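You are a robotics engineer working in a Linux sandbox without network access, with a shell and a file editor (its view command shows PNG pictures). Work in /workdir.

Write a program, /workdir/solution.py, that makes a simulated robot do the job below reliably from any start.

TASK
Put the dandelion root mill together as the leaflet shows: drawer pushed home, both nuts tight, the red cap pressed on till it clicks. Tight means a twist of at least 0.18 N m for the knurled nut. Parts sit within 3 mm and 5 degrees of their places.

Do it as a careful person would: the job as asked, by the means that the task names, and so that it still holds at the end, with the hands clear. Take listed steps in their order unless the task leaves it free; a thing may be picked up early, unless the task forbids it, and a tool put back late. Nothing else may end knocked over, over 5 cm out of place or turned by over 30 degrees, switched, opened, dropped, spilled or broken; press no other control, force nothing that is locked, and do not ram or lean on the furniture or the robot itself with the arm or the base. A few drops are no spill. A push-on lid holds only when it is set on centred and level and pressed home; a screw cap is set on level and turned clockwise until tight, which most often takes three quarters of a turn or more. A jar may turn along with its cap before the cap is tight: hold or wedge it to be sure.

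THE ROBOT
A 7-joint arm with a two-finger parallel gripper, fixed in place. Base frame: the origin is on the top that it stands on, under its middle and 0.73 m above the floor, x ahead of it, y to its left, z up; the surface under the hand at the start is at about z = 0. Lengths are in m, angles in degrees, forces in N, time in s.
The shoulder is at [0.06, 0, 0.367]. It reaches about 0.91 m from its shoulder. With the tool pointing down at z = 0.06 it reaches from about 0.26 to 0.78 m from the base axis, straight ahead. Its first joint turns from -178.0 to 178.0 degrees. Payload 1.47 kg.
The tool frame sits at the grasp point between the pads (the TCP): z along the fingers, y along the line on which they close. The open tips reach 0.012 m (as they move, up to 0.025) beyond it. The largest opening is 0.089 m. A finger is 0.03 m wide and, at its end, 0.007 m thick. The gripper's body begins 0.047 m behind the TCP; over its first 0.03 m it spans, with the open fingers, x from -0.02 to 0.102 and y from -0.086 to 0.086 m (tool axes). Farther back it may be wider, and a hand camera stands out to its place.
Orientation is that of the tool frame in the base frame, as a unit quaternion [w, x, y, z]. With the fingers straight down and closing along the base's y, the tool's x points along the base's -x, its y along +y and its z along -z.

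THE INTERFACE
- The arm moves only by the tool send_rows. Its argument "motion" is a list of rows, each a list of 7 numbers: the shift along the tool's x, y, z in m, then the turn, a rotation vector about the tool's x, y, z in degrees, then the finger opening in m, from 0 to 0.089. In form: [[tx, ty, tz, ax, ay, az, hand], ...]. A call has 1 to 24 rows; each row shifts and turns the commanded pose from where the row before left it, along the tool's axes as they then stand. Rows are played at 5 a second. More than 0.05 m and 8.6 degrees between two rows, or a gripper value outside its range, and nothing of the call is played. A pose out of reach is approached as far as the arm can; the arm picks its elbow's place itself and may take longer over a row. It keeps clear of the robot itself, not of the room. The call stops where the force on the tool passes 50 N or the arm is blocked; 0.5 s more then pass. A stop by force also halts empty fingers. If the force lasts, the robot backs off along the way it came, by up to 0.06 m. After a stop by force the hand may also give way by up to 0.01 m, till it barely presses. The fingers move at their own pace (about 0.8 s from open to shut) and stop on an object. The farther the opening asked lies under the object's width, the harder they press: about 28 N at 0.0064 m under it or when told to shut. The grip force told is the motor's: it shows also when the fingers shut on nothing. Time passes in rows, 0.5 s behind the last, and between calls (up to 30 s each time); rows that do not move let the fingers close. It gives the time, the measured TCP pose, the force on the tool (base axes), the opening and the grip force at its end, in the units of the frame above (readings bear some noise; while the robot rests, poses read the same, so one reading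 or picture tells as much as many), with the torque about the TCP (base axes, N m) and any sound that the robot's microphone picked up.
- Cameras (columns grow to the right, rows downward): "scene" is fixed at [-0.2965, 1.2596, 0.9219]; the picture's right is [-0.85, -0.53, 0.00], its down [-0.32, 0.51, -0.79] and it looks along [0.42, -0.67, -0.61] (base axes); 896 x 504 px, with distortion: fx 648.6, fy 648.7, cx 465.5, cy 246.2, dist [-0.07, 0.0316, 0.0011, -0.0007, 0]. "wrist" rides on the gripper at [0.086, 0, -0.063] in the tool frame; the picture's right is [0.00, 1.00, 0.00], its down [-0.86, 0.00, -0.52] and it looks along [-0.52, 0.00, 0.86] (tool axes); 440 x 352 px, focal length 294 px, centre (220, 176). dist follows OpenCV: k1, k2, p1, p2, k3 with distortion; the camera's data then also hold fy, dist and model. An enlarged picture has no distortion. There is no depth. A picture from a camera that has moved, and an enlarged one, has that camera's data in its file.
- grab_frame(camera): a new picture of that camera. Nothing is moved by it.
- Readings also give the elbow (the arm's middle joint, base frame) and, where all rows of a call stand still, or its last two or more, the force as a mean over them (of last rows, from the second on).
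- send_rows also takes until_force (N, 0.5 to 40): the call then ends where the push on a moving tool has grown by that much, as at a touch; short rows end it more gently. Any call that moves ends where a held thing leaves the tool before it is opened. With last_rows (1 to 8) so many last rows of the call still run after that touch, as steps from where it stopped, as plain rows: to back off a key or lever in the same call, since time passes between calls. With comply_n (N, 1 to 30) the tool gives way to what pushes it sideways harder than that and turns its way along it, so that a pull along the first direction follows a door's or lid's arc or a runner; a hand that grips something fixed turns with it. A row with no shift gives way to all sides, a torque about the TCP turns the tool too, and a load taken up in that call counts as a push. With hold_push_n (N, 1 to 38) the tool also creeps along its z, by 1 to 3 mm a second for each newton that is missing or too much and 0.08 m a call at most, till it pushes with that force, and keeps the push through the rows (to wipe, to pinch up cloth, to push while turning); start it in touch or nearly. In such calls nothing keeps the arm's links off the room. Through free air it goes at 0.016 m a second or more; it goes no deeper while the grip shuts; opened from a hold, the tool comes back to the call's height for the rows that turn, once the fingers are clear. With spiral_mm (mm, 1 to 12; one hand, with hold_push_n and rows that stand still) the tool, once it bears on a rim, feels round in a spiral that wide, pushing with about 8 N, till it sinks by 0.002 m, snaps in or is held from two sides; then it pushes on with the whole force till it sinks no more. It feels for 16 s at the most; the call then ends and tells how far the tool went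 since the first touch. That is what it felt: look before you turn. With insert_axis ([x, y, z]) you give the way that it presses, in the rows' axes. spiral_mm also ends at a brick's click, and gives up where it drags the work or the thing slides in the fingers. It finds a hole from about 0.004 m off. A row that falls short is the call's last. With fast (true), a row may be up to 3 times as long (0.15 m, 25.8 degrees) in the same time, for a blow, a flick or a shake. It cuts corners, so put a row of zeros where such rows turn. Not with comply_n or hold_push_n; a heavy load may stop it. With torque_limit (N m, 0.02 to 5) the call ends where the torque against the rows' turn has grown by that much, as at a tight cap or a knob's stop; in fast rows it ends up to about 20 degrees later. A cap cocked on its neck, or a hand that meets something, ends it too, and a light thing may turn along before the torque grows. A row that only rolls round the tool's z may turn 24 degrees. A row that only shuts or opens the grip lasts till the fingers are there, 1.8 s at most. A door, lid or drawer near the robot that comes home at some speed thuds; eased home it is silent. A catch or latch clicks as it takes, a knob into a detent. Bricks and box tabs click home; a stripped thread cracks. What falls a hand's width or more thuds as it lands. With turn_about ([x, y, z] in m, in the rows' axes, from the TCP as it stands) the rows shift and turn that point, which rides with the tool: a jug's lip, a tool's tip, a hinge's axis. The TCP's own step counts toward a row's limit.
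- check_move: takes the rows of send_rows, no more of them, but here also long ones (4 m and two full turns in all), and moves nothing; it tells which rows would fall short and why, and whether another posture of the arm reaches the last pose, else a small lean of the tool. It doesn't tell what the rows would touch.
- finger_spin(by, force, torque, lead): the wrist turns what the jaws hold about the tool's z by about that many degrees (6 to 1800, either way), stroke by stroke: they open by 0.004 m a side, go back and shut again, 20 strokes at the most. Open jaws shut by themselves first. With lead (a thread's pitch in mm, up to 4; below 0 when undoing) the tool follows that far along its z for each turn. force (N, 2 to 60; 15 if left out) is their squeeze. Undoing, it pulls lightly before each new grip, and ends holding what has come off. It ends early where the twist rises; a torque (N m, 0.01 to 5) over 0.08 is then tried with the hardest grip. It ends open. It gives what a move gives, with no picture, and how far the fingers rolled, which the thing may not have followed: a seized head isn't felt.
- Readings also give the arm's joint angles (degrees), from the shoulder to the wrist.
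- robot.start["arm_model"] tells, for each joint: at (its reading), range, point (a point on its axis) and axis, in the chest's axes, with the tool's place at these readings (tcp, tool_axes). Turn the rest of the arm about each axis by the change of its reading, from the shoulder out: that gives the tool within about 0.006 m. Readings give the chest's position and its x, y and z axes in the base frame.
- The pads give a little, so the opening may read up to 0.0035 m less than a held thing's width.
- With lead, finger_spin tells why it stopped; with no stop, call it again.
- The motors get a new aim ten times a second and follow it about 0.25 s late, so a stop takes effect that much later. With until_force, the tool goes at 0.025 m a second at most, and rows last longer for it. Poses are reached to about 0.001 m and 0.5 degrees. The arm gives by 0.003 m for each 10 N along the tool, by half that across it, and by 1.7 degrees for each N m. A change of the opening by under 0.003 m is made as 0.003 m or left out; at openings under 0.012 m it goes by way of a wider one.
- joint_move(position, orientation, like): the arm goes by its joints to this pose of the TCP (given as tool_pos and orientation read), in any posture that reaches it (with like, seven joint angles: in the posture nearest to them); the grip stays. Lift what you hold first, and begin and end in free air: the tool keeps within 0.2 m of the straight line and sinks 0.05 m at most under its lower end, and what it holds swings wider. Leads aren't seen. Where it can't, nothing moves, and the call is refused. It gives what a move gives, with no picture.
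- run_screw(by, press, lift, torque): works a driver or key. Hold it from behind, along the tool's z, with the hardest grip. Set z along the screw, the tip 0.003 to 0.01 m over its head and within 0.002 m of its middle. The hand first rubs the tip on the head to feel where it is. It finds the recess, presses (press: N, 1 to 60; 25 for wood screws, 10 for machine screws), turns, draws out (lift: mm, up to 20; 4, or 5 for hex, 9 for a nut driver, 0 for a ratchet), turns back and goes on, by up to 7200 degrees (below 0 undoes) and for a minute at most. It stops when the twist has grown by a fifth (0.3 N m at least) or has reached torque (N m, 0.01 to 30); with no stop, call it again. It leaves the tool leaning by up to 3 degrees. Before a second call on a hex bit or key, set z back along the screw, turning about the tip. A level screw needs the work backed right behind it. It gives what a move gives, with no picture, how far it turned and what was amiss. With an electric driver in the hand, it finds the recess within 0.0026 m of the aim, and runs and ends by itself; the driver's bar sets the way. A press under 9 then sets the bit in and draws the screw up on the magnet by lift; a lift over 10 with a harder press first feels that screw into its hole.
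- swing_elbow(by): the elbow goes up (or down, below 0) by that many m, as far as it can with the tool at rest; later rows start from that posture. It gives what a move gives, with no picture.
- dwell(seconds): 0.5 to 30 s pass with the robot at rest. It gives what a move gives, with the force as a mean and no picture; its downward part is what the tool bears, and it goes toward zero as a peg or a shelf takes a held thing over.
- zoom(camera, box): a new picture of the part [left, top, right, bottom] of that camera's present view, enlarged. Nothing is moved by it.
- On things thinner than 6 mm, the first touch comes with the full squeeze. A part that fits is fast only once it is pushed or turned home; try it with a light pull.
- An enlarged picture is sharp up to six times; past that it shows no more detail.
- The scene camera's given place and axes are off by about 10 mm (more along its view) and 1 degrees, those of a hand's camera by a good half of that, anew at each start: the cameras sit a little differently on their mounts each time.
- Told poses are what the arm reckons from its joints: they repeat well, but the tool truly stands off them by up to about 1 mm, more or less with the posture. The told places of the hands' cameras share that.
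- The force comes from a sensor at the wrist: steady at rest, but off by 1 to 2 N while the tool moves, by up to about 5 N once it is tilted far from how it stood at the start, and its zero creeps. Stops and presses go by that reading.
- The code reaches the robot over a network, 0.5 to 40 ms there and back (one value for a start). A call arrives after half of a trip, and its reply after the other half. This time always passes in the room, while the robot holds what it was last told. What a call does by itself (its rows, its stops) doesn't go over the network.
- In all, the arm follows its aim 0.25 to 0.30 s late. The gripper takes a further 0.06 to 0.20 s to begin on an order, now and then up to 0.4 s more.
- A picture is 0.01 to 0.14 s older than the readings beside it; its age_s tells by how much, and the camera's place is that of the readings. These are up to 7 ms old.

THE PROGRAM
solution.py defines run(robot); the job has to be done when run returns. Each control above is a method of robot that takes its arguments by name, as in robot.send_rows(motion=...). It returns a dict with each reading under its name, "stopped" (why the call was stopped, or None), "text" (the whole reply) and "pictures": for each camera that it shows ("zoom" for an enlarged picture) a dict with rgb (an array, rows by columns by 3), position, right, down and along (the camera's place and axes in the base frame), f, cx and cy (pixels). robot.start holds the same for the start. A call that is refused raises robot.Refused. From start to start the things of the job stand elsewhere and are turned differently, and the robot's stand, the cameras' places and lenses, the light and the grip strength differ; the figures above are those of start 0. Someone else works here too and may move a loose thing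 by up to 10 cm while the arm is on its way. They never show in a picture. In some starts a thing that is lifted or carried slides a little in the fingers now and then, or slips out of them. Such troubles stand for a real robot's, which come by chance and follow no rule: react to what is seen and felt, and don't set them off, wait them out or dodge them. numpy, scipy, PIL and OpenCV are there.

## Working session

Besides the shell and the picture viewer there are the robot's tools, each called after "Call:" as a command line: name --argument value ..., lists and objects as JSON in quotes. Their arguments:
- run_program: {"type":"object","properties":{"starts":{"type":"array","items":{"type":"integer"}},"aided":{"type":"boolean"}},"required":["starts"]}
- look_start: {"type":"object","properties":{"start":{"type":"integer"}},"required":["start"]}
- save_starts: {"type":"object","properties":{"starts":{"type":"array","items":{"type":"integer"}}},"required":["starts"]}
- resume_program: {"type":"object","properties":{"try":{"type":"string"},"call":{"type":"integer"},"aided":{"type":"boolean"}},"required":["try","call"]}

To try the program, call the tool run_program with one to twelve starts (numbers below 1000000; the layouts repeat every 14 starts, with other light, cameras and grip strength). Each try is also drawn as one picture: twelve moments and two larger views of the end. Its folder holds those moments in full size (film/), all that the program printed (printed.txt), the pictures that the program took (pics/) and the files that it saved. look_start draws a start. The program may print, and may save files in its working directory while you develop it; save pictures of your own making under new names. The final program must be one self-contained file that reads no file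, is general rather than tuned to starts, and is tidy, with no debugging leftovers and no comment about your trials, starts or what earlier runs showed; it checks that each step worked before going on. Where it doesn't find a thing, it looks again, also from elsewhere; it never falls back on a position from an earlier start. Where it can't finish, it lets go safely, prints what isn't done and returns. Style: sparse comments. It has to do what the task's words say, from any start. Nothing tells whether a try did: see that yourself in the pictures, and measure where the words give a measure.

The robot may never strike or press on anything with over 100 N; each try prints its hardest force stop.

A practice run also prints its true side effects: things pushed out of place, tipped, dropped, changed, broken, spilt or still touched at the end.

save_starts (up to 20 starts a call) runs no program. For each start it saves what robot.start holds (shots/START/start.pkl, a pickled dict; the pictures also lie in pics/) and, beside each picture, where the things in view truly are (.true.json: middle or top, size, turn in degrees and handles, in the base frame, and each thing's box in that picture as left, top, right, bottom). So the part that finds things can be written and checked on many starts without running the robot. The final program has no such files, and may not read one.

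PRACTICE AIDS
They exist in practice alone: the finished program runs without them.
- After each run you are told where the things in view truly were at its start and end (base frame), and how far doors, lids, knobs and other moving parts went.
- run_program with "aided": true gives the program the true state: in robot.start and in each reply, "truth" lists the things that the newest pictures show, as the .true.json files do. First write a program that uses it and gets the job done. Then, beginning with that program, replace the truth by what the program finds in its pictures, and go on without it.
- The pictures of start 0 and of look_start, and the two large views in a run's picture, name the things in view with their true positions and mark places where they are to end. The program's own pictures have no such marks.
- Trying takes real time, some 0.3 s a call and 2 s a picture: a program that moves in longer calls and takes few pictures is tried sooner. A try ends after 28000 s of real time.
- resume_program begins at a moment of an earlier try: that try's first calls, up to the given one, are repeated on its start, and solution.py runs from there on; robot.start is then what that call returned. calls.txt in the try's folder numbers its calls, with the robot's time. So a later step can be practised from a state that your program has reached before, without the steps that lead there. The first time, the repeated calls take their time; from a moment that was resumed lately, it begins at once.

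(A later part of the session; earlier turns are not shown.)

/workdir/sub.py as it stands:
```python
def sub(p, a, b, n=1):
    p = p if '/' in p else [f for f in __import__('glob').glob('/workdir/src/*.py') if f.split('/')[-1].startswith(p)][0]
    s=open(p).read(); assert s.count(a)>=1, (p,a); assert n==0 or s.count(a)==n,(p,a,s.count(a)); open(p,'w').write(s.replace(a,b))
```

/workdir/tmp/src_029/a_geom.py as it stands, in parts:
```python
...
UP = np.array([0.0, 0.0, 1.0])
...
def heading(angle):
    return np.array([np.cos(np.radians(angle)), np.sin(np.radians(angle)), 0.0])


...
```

```bash
cd /workdir; cat build.sh; wc -l src/*; cat src/e_bench.py
```

```text
#!/bin/bash
# ./build.sh [extra files appended]
cd /workdir; cat src/*.py "$@" > solution.py; python3 -m py_compile solution.py && wc -l solution.py
  273 src/a_geom.py
  224 src/b_models.py
  304 src/c_vision.py
  152 src/d_arm.py
  264 src/e_bench.py
  227 src/f_hands.py
  394 src/g_mill.py
 1838 total

# ---------------------------------------------------------------- seeing and moving about the bench

class Trouble(Exception):
    """A step went wrong in a way that another try may mend. `weight` is the number of tries that it uses up."""

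    def __init__(self, what, weight=1):
        super().__init__(what)
        self.weight = weight


class Thing:
    """One thing on the bench. One that stands in a holder, its `base`, is found by that and goes where it goes."""

    def __init__(self, kind):
        self.kind, self.place, self.base, self.rider = kind, None, self, None
        self.fitted, self.misses, self.near = False, 0, None

    @property
    def model(self):
        return EMPTY_HOLDER if self.kind is HOLDER and self.rider is None else self.kind.model

    @property
    def pose(self):
        if self.base is self:
            return self.place
        return None if self.base.pose is None else raised(self.base.pose, 12)

    @pose.setter
    def pose(self, pose):
        self.place = pose

    @property
    def middle(self):
        return apply(self.pose, self.model.middle)

    @property
    def kinds(self):
        """The ways it may stand or lie: any, once it has been lost."""
        part = self.kind.part
        return [self.kind] if self.near is None else [kind for kind in (part, *part.falls) if kind.paint]

    def lose(self, near):
        self.pose, self.near, self.fitted = None, near * (1, 1, 0), False

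    def leave_base(self):
        if self.base is not self:
            self.place, self.base.rider = self.pose, None
            self.base = self


class Bench:
    """What is known of the bench, and how the hand looks at it and gets about it."""

    def __init__(self, robot):
        self.robot, self.arm = robot, Arm(robot)
        self.mount = np.eye(4)
        self.sensor = View(robot.start["pictures"]["wrist"], self.mount)
        self.lens = inverse(self.arm.pose) @ self.sensor.told
        self.fixtures, self.taken_spots = [(STAND, np.eye(4))], []
        self.mill = Thing(MILL)
        self.things, self.loose = [self.mill], []
        self.held, self.hold, self.width = None, None, 0.0
        self.colour = None

    def bodies(self, but=()):
        """The models and poses of all things whose place is known."""
        return [(t.model, t.pose) for t in self.things if t.pose is not None and t not in but]

    def surroundings(self, but=()):
        """What may hide something from the camera: the other things, with the held one where it hangs."""
        hanging = [] if self.held is None or self.held in but else [(self.held.model, self.arm.pose @ self.hold)]
        return self.fixtures + self.bodies([*but, self.held]) + hanging

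    def picture(self, model=None, pose=None, margin=0.0):
        """A picture from the hand's camera, enlarged about what shows of a model where one is given."""
        screens = [(finger_screen(round(self.arm.gap)), self.arm.pose)]
        self.sensor.told, self.sensor.screens = self.arm.pose @ self.lens, screens
        points = [] if model is None else apply(pose, model.cloud)[self.sensor.shows(apply(pose, model.cloud))]
        if len(points) < 5:
            return View(self.robot.grab_frame(camera="wrist")["pictures"]["wrist"], self.mount, screens)
        pixels, size = self.sensor.project(points), self.sensor.size
        span = np.ptp(pixels, axis=0) + 2 * margin * self.sensor.f / np.linalg.norm(points.mean(0) - self.sensor.eye)
        half = size / 2 * np.clip((span / size).max(), 1 / 6, 0.99)
        centre = np.clip((pixels.min(0) + pixels.max(0)) / 2, half, size - half)
        window = [float(v) for v in (*(centre - half), *(centre + half))]
        return View(self.robot.zoom(camera="wrist", box=window)["pictures"]["zoom"], self.mount, screens)

    def mosaic(self):
        """The hand camera's whole view at twice the size, joined from four enlarged pictures."""
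        w, h = (float(v) for v in self.sensor.size / 2)
        tiles = [[self.robot.zoom(camera="wrist", box=[x, y, x + w, y + h])["pictures"]["zoom"] for x in (0, w)] for y in (0, h)]
        whole = dict(tiles[0][0], rgb=np.vstack([np.hstack([tile["rgb"] for tile in row]) for row in tiles]))
        return View(whole, self.mount, [(finger_screen(round(self.arm.gap)), self.arm.pose)])

    def room(self, tool, gap, but=(), hold=None):
        """The least distance from the hand, and from what it holds, to anything above the bench."""
        moving = [(hand(round(gap)), tool)]
        if hold is not None:
            moving.append((hold[0].model, tool @ hold[1]))
            but = [*but, hold[0]]
        return min(clearance(*m, *o) for m in moving for o in self.fixtures + self.bodies(but))

    def route(self, stops):
        """A path through the stops, lifted over everything in between, and whether it is free and within reach."""
        arm, gap = self.arm, round(max(self.arm.gap, self.arm.opening))
        hold = None if self.held is None else (self.held, self.hold)
        lowest = hand(gap).cloud if hold is None else np.vstack([hand(gap).cloud, apply(self.hold, self.held.model.cloud)])
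        tall = [t.pose[:2, 3] for t in self.things if t.kind is SPINDLE and t.pose is not None and not t.fitted and t is not self.held]
        path, lifts = stops[:1] + [pose for ends in zip(stops, stops[1:]) for pose in arm.arc(*ends)], []
        rooms = [min(15.0, self.room(raised(pose, 400), gap, hold=hold)) for pose in path]
        for pose, room in zip(path, rooms):
            floor = 150 if hold is None or any(np.linalg.norm(pose[:2, 3] - p) < 190 for p in tall) else 60
            lift = max(0.0, floor - apply(pose, lowest)[:, 2].min())
            while lift < 330 and self.room(raised(pose, lift), gap, hold=hold) < room - 1:
                lift += 15
            lifts.append(lift)
        heights = [pose[2, 3] + lift for pose, lift in zip(path, lifts)]
        path = [raised(pose, max(heights[max(0, k - 1):k + 2]) - pose[2, 3]) for k, pose in enumerate(path)]
        free = max(lifts) < 330 and min(rooms) > min(rooms[0], rooms[-1]) - 1
        return path + stops[-1:], free and all(arm.chain.solve(pose) is not None for pose in path[1:])

    def go(self, goal):
        arm = self.arm
        inner = [arm.drawn_in(arm.aim), arm.drawn_in(goal)]
        for by_way_of in ([], inner[1:], inner[:1], inner):
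            path, free = self.route([arm.aim, *by_way_of, goal])
            if free:
                break
        if not arm.follow(path):
            why = arm.stopped or "out of reach"
            raise Trouble(f"the arm didn't get where it was sent ({why})", 5 if "force" in why else 1)

    def straighten(self, limit=25):
        """Untwists the arm where its elbow has wandered. It starts with the upper arm upright, where the hand swings least."""
        arm = self.arm
        if abs(arm.joints[2]) > limit:
            high = arm.drawn_in(arm.aim, 470)
            try:
                self.go(high)
            except Trouble:
                if arm.stopped or arm.pose[2, 3] < 280:
                    raise
            arm.lift_elbow()
            with suppress(self.robot.Refused):
                arm.swing(shifted(high, 55 * heading(arm.chain.bearing(high[:3, 3]))))

    def travel(self, goal):
        """Goes up, across and down to a pose, and comes to rest there."""
        self.straighten(60)
        self.go(goal)
        self.arm.lift_elbow()
        if abs(self.arm.joints[2]) > 50 and goal[2, 3] < 150:
            self.straighten()
            self.go(goal)
        self.arm.rest()

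    def viewpoints(self, point, distances, pitches, sides=range(0, 360, 15)):
        """Free, reachable tool poses with the point in the middle of the picture; the handiest come first."""
        bearing, roll = self.arm.chain.bearing(point), self.arm.chain.roll(self.arm.aim)
        sides = sorted(sides, key=lambda side: abs(wrap(bearing - side) - roll))
        for distance in distances:
            for pitch in pitches:
                for side in sides:
                    tool = tool_down((0, 0, 0), side, pitch)
                    tool = shifted(tool, point - apply(tool @ self.lens, (0, 0, distance)))
                    if self.arm.chain.solve(tool) is not None and self.room(tool, self.arm.opening) > 25:
                        yield tool

    def look_at(self, point, distances, pitches, sides=range(0, 360, 15)):
        """Takes the camera to face a point; tells whether there was a way to."""
        tool = next(self.viewpoints(np.asarray(point, float), distances, pitches, sides), None)
        if tool is not None:
            self.travel(tool)
        return tool is not None

    def overviews(self):
        """The fixed camera's pictures, with the arm moved aside as it may hide things; then the hand's from high up."""
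        for bearing in (None, 0, 70, -70):
            if bearing is not None:
                self.arm.swing(tool_down(self.arm.chain.hub + heading(bearing) * 300 + UP * 420, bearing))
            yield View(self.robot.grab_frame(camera="scene")["pictures"]["scene"])
        for bearing in range(-75, 76, 25):
            self.arm.swing(tool_down(self.arm.chain.hub + heading(bearing) * 400 + UP * 520, bearing, -55))
            yield self.mosaic()

    def sight_mill(self):
        """The mill and the leaflet, from the first overview that shows both."""
        for view in self.overviews():
            mill, share = find_mill(view, (350, 0), 650)
            leaflet = find_leaflet(view, mill[:3, 3]) if share > 0.55 else None
            if leaflet is not None:
                return upright(mill), upright(leaflet)
        raise Trouble("the mill's base and its leaflet weren't found", 4)

    def locate_mill(self):
        """Measures the mill from several sides, and so learns how the hand's camera sits on its mount."""
        self.mill.pose, leaflet = self.sight_mill()
        offset = inverse(self.mill.pose) @ leaflet
        self.place_leaflet(leaflet)
        self.straighten()
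        top, yaws = apply(self.mill.pose, (0, 0, 70)), [yaw_of(self.mill.pose) + k for k in (-3, 0, 3)]
        bearing, way = self.arm.chain.bearing(top), np.sign(self.arm.joints[6])
        looks = [(115, 270, -25), (60, 230, 15), (0, 300, -20), (-50, 230, 15), (-110, 260, -10),
                 (-80, 300, 0), (-20, 260, 0), (30, 300, -10), (90, 260, 0)]
        sightings = []
        for roll, distance, pitch in looks:
            if len(sightings) < 5 and self.look_at(top, (distance, 330, 400), (pitch, 0),
                                                   [bearing - way * roll + k for k in (0, -15, 15)]):
                view = self.picture()
                pose, share = find_mill(view, top, 150, yaws)
                if share > 0.6 and abs(wrap(yaw_of(pose) - yaws[1])) < 8:
                    sightings.append((view, pose))
        if len(sightings) < 3:
            raise Trouble("the mill's base couldn't be measured")
        self.mill.pose, _ = fit_mount(upright(sightings[0][1]), sightings, self.mount)
        self.place_leaflet(upright(self.mill.pose @ offset))

    def place_leaflet(self, pose):
        """The wall runs along the mill's back, no nearer than the leaflet's rear foot. Others work on the left."""
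        self.leaflet = pose
        rear = apply(inverse(self.mill.pose) @ pose, BEHIND_LEAFLET.cloud)[:, 1].max()
        self.fixtures[1:4] = [(BEHIND_LEAFLET, pose), (WALL, self.mill.pose @ at(y=rear)), (OTHERS_WORK, self.mill.pose)]

    def plans(self, spots, distances):
        """Pictures of the bench from above these places."""
        plans = []
        for spot in spots:
            if self.look_at(spot, distances, (-25, -15, 0, 15)):
                self.arm.fingers(0)
                view = self.mosaic()
                plans.append(Plan(view, view.eye, 420))
        if self.colour is None and plans:
            self.colour = np.median([np.median(p.view.image[:450], (0, 1)) for p in plans], 0)
        return plans

    def identify(self, thing, plans, others):
        """The best match for a thing in these plans: its merit, pose and kind."""
        found = [(*best, kind) for kind in thing.kinds for best in sightings_of(kind, plans, self.colour, others)[:1]]
        return max(found, key=itemgetter(0), default=(0.0, None, thing.kind))

    def spot(self, things, plans, least):
        """Gives each of these things the best place that the pictures show for it; returns those not found."""
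        for thing in things:
            thing.pose = None
        for thing in things:
            merit, pose, kind = self.identify(thing, plans, self.fixtures + self.bodies())
            if merit > least:
                thing.pose, thing.kind = pose, kind
        return [thing for thing in things if thing.pose is None]

    def find(self, things, near=None):
        """Looks for things, first round a place where one is given, then over the bench and beyond."""
        rounds = [] if near is None else [([near], (330, 380)), ([near + heading(a) * 130 for a in (0, 120, 240)], (330, 380))]
        for spots in ([(-230, -150), (-230, 90), (30, 40), (30, -190), (290, -120)],
                      [(330, -260), (120, -330), (-130, -300), (-380, -60), (-360, 140), (-80, 170), (260, 20), (440, -80)]):
            rounds.append((apply(self.mill.pose, [(*spot, 0) for spot in spots]), (430, 380, 480)))
        plans = []
        for spots, distances in rounds:
            plans += self.plans(spots, distances)
            things = self.spot(things, plans, 0.52)
            if not things:
                return
        self.spot(things, plans, 0.38)
```

```bash
cd /workdir; cat tmp/noscene.py; cat tmp/log.py; cat brief.sh
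```

```text
_ov = Bench.overviews
def _ov2(self):
    for k, v in enumerate(_ov(self)):
        if k >= 4:
            m, share = find_mill(v, (350, 0), 650); l = find_leaflet(v, m[:3, 3]) if share > 0.55 else None
            print(k - 4, round(share, 2), *([] if share < 0.55 else [m[:2, 3].round(), round(yaw_of(m))]), *([] if l is None else [apply(l, (0, 75, 0))[:2].round(), round(yaw_of(l))]), end=' | ')
            _S.setdefault('views', []).append(v)
    print(); yield from _S['views']
Bench.overviews = _ov2
_i2 = Assembly.__init__
def _i3(self, robot):
    _i2(self, robot); del self.todo[1:]
Assembly.__init__ = _i3


# ======== dev logging (not part of the final program)
import pickle as _pk, re as _re, traceback as _tb, time as _time, sys as _sys
np.set_printoptions(precision=1, suppress=True, linewidth=200)
_L = open('log.txt', 'w'); _PICS = []; _S = dict(n=0, A=None, pic=None)
def _log(*a):
    print(_re.sub(r'(?<=\S) +', ' ', ' '.join(map(str, (_S['n'], *a)))).replace('[ ', '[').replace(' ]', ']').replace('-0. ', '0 ').replace('-0.]', '0]').replace('0. ', '0 ').replace('0.]', '0]'), file=_L, flush=True)
_KNOWN = ('clock', 'tool_pos', 'orientation', 'ft_force', 'ft_torque', 'finger_gap', 'finger_force', 'joint angles', 'elbow', 'chest', 'joints allow', 'mean force', 'out of reach, approached as far as the arm can: row 1')
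class _Spy:
    def __init__(s, r): s._r = r; s.start = r.start; s.Refused = r.Refused
    def __getattr__(s, name):
        f = getattr(s._r, name)
        def g(**k):
            _S['n'] += 1
            out = f(**k); A = _S['A']; _S['t'] = out.get('clock', _S.get('t'))
            if name in ('zoom', 'grab_frame'):
                _S['pic'] = _S['n']
                if out.get('truth'): _S['truth'] = out['truth']
                return out
            extra = ' | '.join(l for l in out['text'].split('\n') if l.strip() and not l.startswith(_KNOWN))
            opts = {a: b for a, b in k.items() if a not in ('motion', 'position', 'orientation', 'like', 'seconds')}
            p = np.array(out['tool_pos']) * 1000
            if A is not None and A.mill.pose is not None: p = apply(inverse(A.mill.pose), p)
            for a, b in (('the force on the tool changed by as much as was asked', 'FORCE'), ("; the commanded pose now lies on the row's line, as far along as the tool got", '')):
                extra = extra.replace(a, b)
            F = np.array(out['ft_force'])
            if A is not None and A.mill.pose is not None: F = F @ A.mill.pose[:3, :3]
            extra = _re.sub(r'stopped in row \d+: FORCE', 'F!', extra); opts.pop('insert_axis', 0)
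            if abs(out['joint angles'][2]) > 45 and name != 'dwell': _log('  elbow', name, np.array(out['joint angles']))
            opts = {a: round(b, 1) if isinstance(b, float) and b > 1 else b for a, b in opts.items() if a not in ('lead', 'force', 'torque')}
            extra = extra.replace('stopped: the twist at the wrist rose to the torque asked for', 'TIGHT').replace('stopped in row 1: it sank and bears again, or is held from two sides; the commanded pose is now the measured one', 'SANK').replace('the tool went since the first touch', 'went')
            if name != 'swing_elbow' and (set(opts) - {'until_force', 'like'} or extra or np.linalg.norm(F) > 3.5):
                _log(f"  {name[:6]}{len(k.get('motion', '')) or ''} {','.join(f'{a[:5]}={b}' for a, b in opts.items())} m={p} F={F} Tz={out['ft_torque'][2]} g={out['finger_gap']*1000:.1f} {extra[:420]}")
            return out
        return g
def _d(a, b):
    d = inverse(a) @ b; return f"{d[:3,3]} {rotvec(d)}"
def _wrap(cls, name, after=None, say=1):
    f = getattr(cls, name)
    def g(self, *a, **k):
        names = [x.kind.name for x in a if isinstance(x, Thing)]
        if say and name in ('shift', 'put_aside', 'find', 'recover', 'stand_up'): _log(name, *names)
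        st = dict(hold=self.hold, pose=a[0].pose if names else None)
        r = f(self, *a, **k)
        if after: after(self, a, r, st)
        return r
    setattr(cls, name, g)
_fit = fit
_BEST = {}
def fit(model, pose, views, reach=4.0, spreads=FLAT, others=(), about=None):
    r = _fit(model, pose, views, reach, spreads, others, about)
    f = _sys._getframe(1)
    while f.f_code.co_name in ('<genexpr>', '<listcomp>', 'fitted'): f = f.f_back
    who = f.f_code.co_name
    if who not in ('rate', 'find_mill', 'find_leaflet'):
        A = _S['A']; key = _S['pic']
        if key not in _BEST or r[1] > _BEST[key]['share']:
            _BEST[key] = dict(n=key, who=who, pic=dict(views[0].picture), mount=views[0].mount.copy(), before=_BEST.get(key, dict(before=pose))['before'], after=r[0], share=r[1],
                          model=([k for k, v in globals().items() if v is model or getattr(v, 'model', None) is model] + [f'{k}.falls[{i}]' for k, v in globals().items() if isinstance(v, Kind) for i, f in enumerate(v.falls) if f.model is model])[:1], tool=A.arm.pose, gap=A.arm.gap)
    return r
def _last(): 
    b = _BEST.get(_S['pic']); return f"pic {b['n']} share {b['share']:.2f}" if b else f"pic {_S['pic']} nofit"
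def _m(s, p):
    if p is None: return None
    d = inverse(s.mill.pose) @ p; return f"{d[:3,3]} yaw {yaw_of(d):.1f} lean {lean_of(d):.1f}"
for _n in ('stack', 'shift', 'put_aside', 'find', 'start_nut', 'run_down', 'tighten_nuts', 'fit_crank', 'set_cap', 'press_cap', 'aim_crank', 'slide_drawer_in', 'push_drawer_home', 'recover', 'stand_up'):
    if hasattr(Assembly, _n): _wrap(Assembly, _n, (lambda s, a, r, st: _log('    found', *[(t.kind.name, round(lean_of(t.kind.rest)), _m(s, t.pose)) for t in a[0] if len(a[0]) < 3 or t.pose is None])) if _n == 'find' else None)
_wrap(Assembly, 'inspect', lambda s, a, r, st: _log('    inspect', r, _last(), _d(st['pose'], a[0].pose), f'FALL {lean_of(a[0].kind.rest):.0f}' if a[0].kind is not a[0].kind.part else ''), 0)
_wrap(Assembly, 'close_on', lambda s, a, r, st: _log('    grip', s.hold[:3, 3], 'gap', round(s.arm.gap, 1), 'q', s.arm.joints[[2, 6]]), 0)
_wrap(Assembly, 'check_hold', lambda s, a, r, st: _log('    hold', r, _last(), s.hold[:3, 3], 'turn', rotvec(s.hold @ inverse(st['hold'])), 'gap', round(s.arm.gap, 1), 'q', s.arm.joints[[2, 6]]), 0)
_wrap(Assembly, 'measure_mill', lambda s, a, r, st: _log('    mill', _last(), _m(s, r)) if _BEST[_S['pic']]['share'] < 0.6 or apart(r, s.mill.pose) > 0.8 else 0, 0)
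_wrap(Assembly, 'measure_tip', lambda s, a, r, st: _log('    tip', _last(), _m(s, r)), 0)
_wrap(Assembly, 'measure', lambda s, a, r, st: _log('    seen', _last(), _m(s, r)), 0)
_wrap(Assembly, 'nut_height', lambda s, a, r, st: _log('    nut', _last(), r and round(r, 2)), 0)
_wrap(Assembly, 'lower', lambda s, a, r, st: _log('    lowered', _m(s, s.arm.pose @ s.hold)), 0)
_wrap(Assembly, 'locate_mill', lambda s, a, r, st: _log('    mill', s.mill.pose[:3, 3], round(yaw_of(s.mill.pose), 1), 'mount', s.mount[:3, 3], rotvec(s.mount)))
_wrap(Assembly, 'mosaic', lambda s, a, r, st: _PICS.append(dict(n=_S['n'], pic=dict(r.picture), tool=s.arm.pose, gap=s.arm.gap)), 0)
_STATES = {}
def _state(A):
    ix = {id(t): k for k, t in enumerate(A.things)}; f = lambda t: None if t is None else ix[id(t)]
    return dict(left=len(A.todo), mount=A.mount.copy(), lens=A.lens, leaflet=getattr(A, 'leaflet', None), colour=A.colour, held=f(A.held), hold=A.hold, width=A.width,
                aim=A.arm.aim, opening=A.arm.opening, clicks=A.arm.clicks, tip=A.tip, cbc=A.clicks_before_cap, nut_tools={f(k): v for k, v in A.nut_tools.items()},
                things=[dict(place=t.place, base=f(t.base), rider=f(t.rider), fitted=t.fitted, misses=t.misses, near=t.near, fall=([t.kind.part] + t.kind.part.falls).index(t.kind)) for t in A.things],
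                start={k: v for k, v in _S['start'].items() if k in ('arm_model', 'chest position')})
def _restore(A, s):
    g = lambda k: None if k is None else A.things[k]
    A.todo = A.todo[-s['left']:]; A.mount[:] = s['mount']; A.lens = s['lens']; A.colour = s['colour']
    A.held, A.hold, A.width = g(s['held']), s['hold'], s['width']; A.arm.aim, A.arm.opening, A.arm.clicks = s['aim'], s['opening'], s['clicks']
    A.tip, A.clicks_before_cap = s['tip'], s['cbc']
    A.nut_tools = {g(k): v for k, v in s['nut_tools'].items()}
    for t, d in zip(A.things, s['things']):
        t.place, t.base, t.rider, t.fitted, t.misses, t.near = d['place'], g(d['base']), g(d['rider']), d['fitted'], d['misses'], d['near']
        t.kind = ([t.kind.part] + t.kind.part.falls)[d.get('fall', 0)]
    A.place_leaflet(s['leaflet'])
def _marked(name, f):
    def g():
        _STATES[_S['n']] = _pk.loads(_pk.dumps(_state(_S['A']))); _log(f"== {name} (t={_S.get('t') or 0:.0f} real={_time.time() - _S['t0']:.0f})")
        try: f()
        except Trouble: raise
        except Exception: _log(_tb.format_exc()); raise
    return g
_init = Assembly.__init__
def _i(self, robot):
    _init(self, robot); _S['A'] = self
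    if _RESUME: _restore(self, _RESUME)
    self.todo = [(n, _marked(n, f)) for n, f in self.todo]
Assembly.__init__ = _i
_t0 = Trouble.__init__
def _t(self, *a):
    _log('TROUBLE', a[0]); _t0(self, *a)
Trouble.__init__ = _t
_run = run
_RESUME = _RESUMES = None
def run(robot):
    global _RESUME
    if _RESUMES: _RESUME = min(_RESUMES, key=lambda s: np.linalg.norm(s['aim'][:3, 3] - np.array(robot.start['tool_pos']) * 1000))
    _S['t0'] = _time.time(); spy = _Spy(robot)
    if _RESUME:
        spy.start = dict(robot.start, **_RESUME['start']); _S['n'] = _RESUME['n']
        if 'wrist' not in spy.start.get('pictures', {}): spy.start['pictures'] = spy.grab_frame(camera='wrist')['pictures']
    _S['start'] = spy.start
    try:
        _run(spy)
    except Exception:
        _log(_tb.format_exc()); print(_tb.format_exc()[-600:])
    finally:
        A = _S['A']
        _pk.dump(dict(pics=list(_BEST.values()), mill=A.mill.pose, mount=A.mount, states=_STATES, extra=_PICS), open('log.pkl', 'wb'))
        _log('end t', _S.get('t'), 'real', round(_time.time() - _S['t0']), 'MB', __import__('resource').getrusage(0).ru_maxrss // 1024)
#!/bin/bash
# ./brief.sh run : the log without its routine lines
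grep -vE "inspect True pic [0-9]+ share (0\.[7-9]|1\.)[^F]*$|  grip |lowered|F!$|nut pic [0-9]+ share (0\.[7-9]|1\.)|seen pic [0-9]+ share (0\.[7-9]|1\.)|tip pic [0-9]+ share (0\.[7-9]|1\.)|mill pic [0-9]+ share (0\.[6-9]|1\.)|hold True pic [0-9]+ share (0\.[7-9]|1\.)[0-9]+ \[[^]]*\] turn \[-?0(\.[0-9])? -?0(\.[0-9])? -?0(\.[0-9])?\]|fingers rolled: [0-9.]+ \| strokes: [0-9]+$" /workdir/runs/$1*/log.txt | cut -c1-${2:-210}
```

```bash
cd /workdir; cat > tmp/ed.py <<'EOF'
from sub import sub
sub('e', "heading(bearing) * 300 + UP * 420, bearing))", "heading(bearing) * 380 + UP * 420, bearing))")
sub('e', "heading(bearing) * 400 + UP * 520, bearing, -55))", "heading(bearing) * 480 + UP * 600, bearing, -40))")
EOF
./py tmp/ed.py; ./build.sh tmp/log.py tmp/noscene.py; cat src/a_geom.py src/d_arm.py
```

```text
1983 solution.py
"""Puts the dandelion root mill together in the order of its leaflet.

Every thing is found by fitting a solid model to the edges in the cameras' pictures.
Lengths are in mm, angles in degrees, forces in N; poses are 4 x 4 matrices in the base frame.
"""
from contextlib import suppress
from functools import lru_cache
from operator import itemgetter

import cv2
import numpy as np
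from scipy.spatial.transform import Rotation

# ---------------------------------------------------------------- geometry

UP = np.array([0.0, 0.0, 1.0])
FAR = 1e5


def rotation(vector):
    return Rotation.from_rotvec(np.asarray(vector, float), degrees=True).as_matrix()


def rotvec(matrix):
    return Rotation.from_matrix(matrix[:3, :3]).as_rotvec(degrees=True)


def frame(position=(0, 0, 0), turn=(0, 0, 0)):
    pose = np.eye(4)
    pose[:3, :3] = turn if np.ndim(turn) == 2 else rotation(turn)
    pose[:3, 3] = position
    return pose


def at(x=0.0, y=0.0, z=0.0, yaw=0.0):
    return frame((x, y, z), (0, 0, yaw))


def inverse(pose):
    return frame(-pose[:3, :3].T @ pose[:3, 3], pose[:3, :3].T)


def apply(pose, points):
    return np.asarray(points, float) @ pose[:3, :3].T + pose[:3, 3]


def shifted(pose, by):
    return frame(by) @ pose


def raised(pose, by):
    return shifted(pose, (0, 0, by))


def unit(vector):
    vector = np.asarray(vector, float)
    return vector / (np.linalg.norm(vector, axis=-1, keepdims=True) + 1e-12)


def wrap(angle, period=360.0):
    return (angle + period / 2) % period - period / 2


def azimuth(vector):
    return float(np.degrees(np.arctan2(vector[1], vector[0])))


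def heading(angle):
    return np.array([np.cos(np.radians(angle)), np.sin(np.radians(angle)), 0.0])


def yaw_of(pose):
    return azimuth(pose[:3, 0])


def lean_of(pose):
    return float(np.degrees(np.arccos(np.clip(pose[2, 2], -1, 1))))


def upright(pose, z=0.0):
    return at(*pose[:2, 3], z, yaw_of(pose))


def apart(a, b):
    return float(np.linalg.norm(a[:3, 3] - b[:3, 3]))


def tool_down(position, side, pitch=0.0):
    """Fingers down with the camera toward the azimuth `side`; a positive pitch turns them away from it."""
    return at(*position, side) @ frame(turn=(180, 0, 0)) @ frame(turn=(0, -pitch, 0))


# ---------------------------------------------------------------- solids

class Prism:
    """A convex polygon, counter-clockwise, drawn out from z0 to z1."""

    def __init__(self, corners, z0, z1, pose=None, rims=(0, 1)):
        self.corners, self.z, self.rims = np.array(corners, float), (z0, z1), rims
        self.pose = np.eye(4) if pose is None else pose
        self.back = inverse(self.pose)
        self.sides = np.roll(self.corners, -1, 0) - self.corners
        self.normals = unit(self.sides)[:, ::-1] * (1, -1)
        self.offsets = (self.normals * self.corners).sum(1)

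    def distance(self, points):
        p = apply(self.back, points)
        across = (p[..., :2] @ self.normals.T - self.offsets).max(-1)
        return np.maximum(across, np.maximum(self.z[0] - p[..., 2], p[..., 2] - self.z[1]))

    def edges(self, eye, step):
        lines = [((*c, self.z[k]), (*(c + s), self.z[k])) for k in self.rims for c, s in zip(self.corners, self.sides)]
        if eye is not None and len(self.rims) == 2:
            lines += [((*c, self.z[0]), (*c, self.z[1])) for c in self.corners]
        return sample_lines(lines, step, self.pose)


class Round:
    """A cylinder or cone frustum about z."""

    def __init__(self, radius, z0, z1, pose=None, rims=(0, 1), top_radius=None, flanks=True):
        self.r = (radius, radius if top_radius is None else top_radius)
        self.z, self.rims, self.flanks = (z0, z1), rims, flanks
        self.pose = np.eye(4) if pose is None else pose
        self.back = inverse(self.pose)

    def distance(self, points):
        p = apply(self.back, points)
        across = np.hypot(p[..., 0], p[..., 1]) - np.interp(p[..., 2], self.z, self.r)
        return np.maximum(across, np.maximum(self.z[0] - p[..., 2], p[..., 2] - self.z[1]))

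    def edges(self, eye, step):
        lines = []
        for k in self.rims:
            count = max(10, int(2 * np.pi * self.r[k] / step))
            half = np.pi / count
            a = np.arange(count + 1) * 2 * half
            ring = np.c_[np.cos(a), np.sin(a)] * self.r[k] / np.cos(half)
            lines += [((*p, self.z[k]), (*q, self.z[k])) for p, q in zip(ring, ring[1:])]
        if eye is not None and self.flanks:
            e = apply(self.back, eye)
            slope = (self.r[1] - self.r[0]) / (self.z[1] - self.z[0])
            grazing = (self.r[0] + slope * (e[2] - self.z[0])) / max(np.hypot(e[0], e[1]), 1e-6)
            for sign in (-1, 1) if abs(grazing) < 0.9 else ():
                d = heading(azimuth(e) + sign * np.degrees(np.arccos(grazing)))
                lines.append((d * self.r[0] + UP * self.z[0], d * self.r[1] + UP * self.z[1]))
        return sample_lines(lines, step, self.pose)


class Board:
    """A box with rounded edges, which show only where they form its outline."""

    def __init__(self, x0, x1, y0, y1, z0, z1, rounding=1.5):
        self.sharp, self.r = box(x0, x1, y0, y1, z0, z1), rounding
        self.centre = np.array([x0 + x1, y0 + y1, z0 + z1]) / 2
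        self.core = np.abs([x1 - x0, y1 - y0, z1 - z0]) / 2 - rounding

    def distance(self, points):
        q = np.abs(points - self.centre) - self.core
        return np.linalg.norm(np.maximum(q, 0), axis=-1) + np.minimum(q.max(-1), 0) - self.r

    def edges(self, eye, step):
        if np.linalg.norm(eye) > FAR / 2:
            return self.sharp.edges(eye, step)
        lines = []
        for k in range(3):
            along, b, c = np.roll(np.eye(3), -k, 0)
            for out in (b + c, b - c, c - b, -b - c):
                middle = self.centre + out * self.core
                normal = unit(np.cross(along, eye - middle))
                normal *= np.sign(normal @ out)
                if (normal * out).min() > -1e-6:
                    lines.append([middle + self.r * normal + end * along * self.core for end in (-1, 1)])
        return sample_lines(lines, step, np.eye(4))


def sample_lines(lines, step, pose):
    if not lines:
        return np.zeros((0, 3)), np.zeros((0, 3))
    start, end = np.array(lines, float).transpose(1, 0, 2)
    counts = np.maximum(1, (np.linalg.norm(end - start, axis=1) / step - 0.2).astype(int))
    which = np.repeat(np.arange(len(lines)), counts)
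    share = (np.arange(len(which)) - (np.cumsum(counts) - counts)[which] + 0.5) / counts[which]
    points = start[which] + (end - start)[which] * share[:, None]
    return apply(pose, points), unit(end - start)[which] @ pose[:3, :3].T


def box(x0, x1, y0, y1, z0, z1, **options):
    return Prism([(x0, y0), (x1, y0), (x1, y1), (x0, y1)], z0, z1, **options)


def square(width, z0, z1, **options):
    return box(-width / 2, width / 2, -width / 2, width / 2, z0, z1, **options)


def hexagon(flats, z0, z1, **options):
    return Prism([heading(30 + 60 * k)[:2] * flats / np.sqrt(3) for k in range(6)], z0, z1, **options)


class Model:
    """Solids less holes, with the spacing at which its edges are sampled."""

    def __init__(self, solids, holes=(), step=2.0):
        self.solids, self.holes, self.step = list(solids), list(holes), step
        self.cloud = np.vstack([s.edges(np.array([FAR, 0, FAR]), 2.5 * step)[0] for s in self.solids])
        self.middle = (self.cloud.min(0) + self.cloud.max(0)) / 2
        self.radius = np.linalg.norm(self.cloud - self.middle, axis=1).max()

    def distance(self, points):
        d = np.min([s.distance(points) for s in self.solids], 0)
        for hole in self.holes:
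            d = np.maximum(d, -hole.distance(points))
        return d

    def blocks(self, points, eye):
        """Tells which of the points this model hides from the eye."""
        rays = unit(eye - points)
        nearest = ((self.middle - points) * rays).sum(1)
        depth = np.maximum(0.8, nearest - self.radius)
        end = np.minimum(np.linalg.norm(eye - points, axis=1), nearest + self.radius)
        passing = np.linalg.norm(points + rays * nearest[:, None] - self.middle, axis=1)
        live, hidden = np.flatnonzero((passing < self.radius) & (depth < end)), np.zeros(len(points), bool)
        while len(live):
            d = self.distance(points[live] + rays[live] * depth[live, None])
            hidden[live] = d < -0.1
            depth[live] += np.maximum(d * 0.9, 0.8)
            live = live[~hidden[live] & (depth[live] < end[live])]
        return hidden

    def edges(self, eye=None):
        """Points and tangents of the edges, only the visible ones where an eye is given."""
        found = [s.edges(eye, self.step) for s in self.solids] + [h.edges(None, self.step) for h in self.holes]
        points, tangents = (np.vstack(v) for v in zip(*found))
        keep = self.distance(points) > -0.1
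        for hole in self.holes:
            keep &= hole.distance(points) > -0.1
        points, tangents = points[keep], tangents[keep]
        if eye is None:
            return points, tangents
        seen = ~self.blocks(points, eye)
        return points[seen], tangents[seen]


class Turned(Model):
    """A model as it lies in another frame."""

    def __init__(self, model, pose):
        self.model, self.pose, self.back = model, pose, inverse(pose)
        self.cloud, self.middle, self.radius = apply(pose, model.cloud), apply(pose, model.middle), model.radius

    def distance(self, points):
        return self.model.distance(apply(self.back, points))

    def edges(self, eye):
        points, tangents = self.model.edges(apply(self.back, eye))
        return apply(self.pose, points), tangents @ self.pose[:3, :3].T


def clearance(a, pose_a, b, pose_b):
    """A lower bound of the distance between two models, below zero where they overlap."""
    between = inverse(pose_b) @ pose_a
    rough = np.linalg.norm(apply(between, a.middle) - b.middle) - a.radius - b.radius
    if rough > 40:
        return rough
    return min(b.distance(apply(between, a.cloud)).min(), a.distance(apply(inverse(between), b.cloud)).min())


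def overlap(a, pose_a, b, pose_b):
    """Tells whether two models stand in each other."""
    between = np.linalg.norm(apply(pose_a, a.middle) - apply(pose_b, b.middle))
    return between < 10 or clearance(a, raised(pose_a, 1), b, pose_b) < -4


# ---------------------------------------------------------------- the arm

OPEN = 89.0


class Kinematics:
    """The arm's chain, solved with the elbow up."""

    def __init__(self, start):
        model = start["arm_model"]
        chest = frame(np.array(start["chest position"]) * 1000)
        self.zero = np.array(model["at"])
        self.points = apply(chest, np.array(model["point"]) * 1000)
        self.axes = unit(model["axis"])
        self.tool = chest @ frame(np.array(model["tcp"]) * 1000, Rotation.from_matrix(np.array(model["tool_axes"]).T).as_matrix())
        self.hub = self.points[0] * (1, 1, 0)

    def forward(self, joints):
        pose, points, axes = np.eye(4), [], []
        turns = Rotation.from_rotvec(self.axes * (joints - self.zero)[:, None], degrees=True).as_matrix()
        for point, axis, turn in zip(self.points, self.axes, turns):
            points.append(apply(pose, point))
            axes.append(pose[:3, :3] @ axis)
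            pose = pose @ frame(point - turn @ point, turn)
        return pose @ self.tool, np.array(points), np.array(axes)

    def bearing(self, point):
        return azimuth(point - self.hub)

    def roll(self, pose):
        """About what the last joint reads at this pose."""
        return wrap(self.bearing(pose[:3, 3]) - azimuth(np.cross(UP, pose[:3, 1])))

    def solve(self, pose):
        """Joint angles for a pose, or None where they would lie near a limit."""
        joints = np.array([self.bearing(pose[:3, 3]), 20.0, 0, 105, 0, 55, self.roll(pose)])
        free = [0, 1, 3, 4, 5, 6]
        for _ in range(25):
            tool, points, axes = self.forward(joints)
            error = np.r_[pose[:3, 3] - tool[:3, 3], np.radians(rotvec(pose @ inverse(tool))) * 300]
            if np.abs(error).max() < 0.5:
                usable = 36 < joints[3] < 175 and -80 < joints[5] < 150 and abs(joints[6]) < 150
                return joints if usable and joints[1] < 110 and abs(joints[4]) < 80 else None
            jacobian = np.c_[np.cross(axes, tool[:3, 3] - points), axes * 300][free].T
            step = np.degrees(np.linalg.solve(jacobian.T @ jacobian + 30 * np.eye(6), jacobian.T @ error))
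            joints[free] += step * min(1.0, 25 / np.abs(step).max())
        return None


class Arm:
    """Turns poses in the base frame into the robot's rows and keeps its last readings."""

    def __init__(self, robot):
        self.robot = robot
        self.chain = Kinematics(robot.start)
        self.opening, self.clicks = OPEN, 0
        self.read(robot.start)
        self.aim = self.pose

    def read(self, reply):
        w, x, y, z = reply["orientation"]
        self.pose = frame(np.array(reply["tool_pos"]) * 1000, Rotation.from_quat([x, y, z, w]).as_matrix())
        self.force, self.torque = np.array(reply["ft_force"]), np.array(reply["ft_torque"])
        self.gap, self.grip = reply["finger_gap"] * 1000, reply["finger_force"]
        self.joints = np.array(reply["joint angles"])
        self.stopped, self.text = reply["stopped"], reply["text"]
        self.clicks += any(line.startswith("heard") and ("click" in line or "snap" in line) for line in self.text.splitlines())

    def follow(self, poses, step=40.0, turn=8.0, **options):
        """Goes through the poses in straight lines; tells whether it got to the end without a stop."""
        rows, last = [], self.aim
        for pose in poses:
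            way, swing = pose[:3, 3] - last[:3, 3], rotvec(inverse(last) @ pose)
            count = int(np.ceil(max(np.linalg.norm(way) / step, np.linalg.norm(swing) / turn, 1e-6)))
            for k in range(count):
                axes = last[:3, :3] @ rotation(swing * k / count)
                rows.append([*(way @ axes / count / 1000), *(swing / count)])
            last = pose
        for k in range(0, len(rows), 24):
            self.send(rows[k:k + 24], **options)
            if self.stopped:
                return False
        arrived = apart(self.pose, last) < 5 and np.linalg.norm(rotvec(inverse(last) @ self.pose)) < 3
        self.aim = self.pose if not arrived and "out of reach" in self.text else last
        return arrived

    def send(self, rows, **options):
        motion = [[float(v) for v in (*row, self.opening / 1000)] for row in rows]
        self.read(self.robot.send_rows(motion=motion, **options))
        if self.stopped or "hold_push_n" in options:
            self.aim = self.pose

    def move(self, pose, **options):
        return self.follow([pose], **options)

    def dwell(self):
        self.read(self.robot.dwell(seconds=0.5))

    def rest(self):
        """Lets the arm settle in free air; later moves count from where it then stands."""
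        self.dwell()
        self.aim = self.pose

    def lift_elbow(self):
        if abs(self.joints[2]) > 20 and self.joints[1] > 10:
            self.read(self.robot.swing_elbow(by=0.3))

    def fingers(self, opening):
        self.opening = float(np.clip(opening, 0, OPEN))
        self.send([[0] * 6])

    def feel_round(self):
        """Pushes straight down in a small spiral till what it holds sinks in."""
        self.send([[0] * 6], hold_push_n=9, spiral_mm=4, insert_axis=[float(v) for v in -UP @ self.aim[:3, :3]])

    def spin(self, by, torque):
        """Screws down what stands between the fingers; tells whether the twist rose to the torque."""
        self.read(self.robot.finger_spin(by=float(by), force=15, torque=torque, lead=float(np.sign(by))))
        self.aim, self.opening, tight = self.pose, self.gap, "rose to the torque" in self.text
        # A stroke may end with the wrist at its stop.
        if abs(self.joints[6]) > 130:
            self.move(self.aim @ at(yaw=-70 * np.sign(self.joints[6])), turn=12)
            self.rest()
        return tight

    def swing(self, pose):
        """Goes to a pose in free air by the joints, into the elbow-up posture."""
        x, y, z, w = Rotation.from_matrix(pose[:3, :3]).as_quat()
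        self.read(self.robot.joint_move(position=[float(v) for v in pose[:3, 3] / 1000],
                                        orientation=[float(v) for v in (w, x, y, z)],
                                        like=[float(v) for v in self.chain.solve(pose)]))
        self.aim = self.pose

    def drawn_in(self, pose, least=380):
        """A pose high up and within easy reach, at the same bearing, with the fingers down."""
        out, roll = pose[:3, 3] - self.chain.hub, np.clip(self.chain.roll(pose), -120, 120)
        place = self.chain.hub + heading(azimuth(out)) * np.clip(np.hypot(*out[:2]), least, 470) + UP * 340
        return tool_down(place, azimuth(out) - roll)

    def arc(self, start, end):
        """Poses from start to end round the arm's foot, such that the last joint stays in its range."""
        ends = []
        for pose in (start, end):
            out = pose[:3, 3] - self.chain.hub
            bearing, roll = self.chain.bearing(pose[:3, 3]), self.chain.roll(pose)
            lean = rotvec(inverse(tool_down(pose[:3, 3], bearing - roll)) @ pose)
            ends.append(np.r_[np.hypot(out[0], out[1]), out[2], bearing, roll, lean])
        turned = abs((ends[1] - ends[0])[2] - (ends[1] - ends[0])[3])
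        count = int(max(apart(start, end) / 36, turned / 7, np.linalg.norm((ends[1] - ends[0])[4:]) / 7)) + 1
        return [tool_down(self.chain.hub + heading(v[2]) * v[0] + UP * v[1], v[2] - v[3]) @ frame(turn=v[4:])
                for v in np.linspace(*ends, count + 1)[1:]]
```

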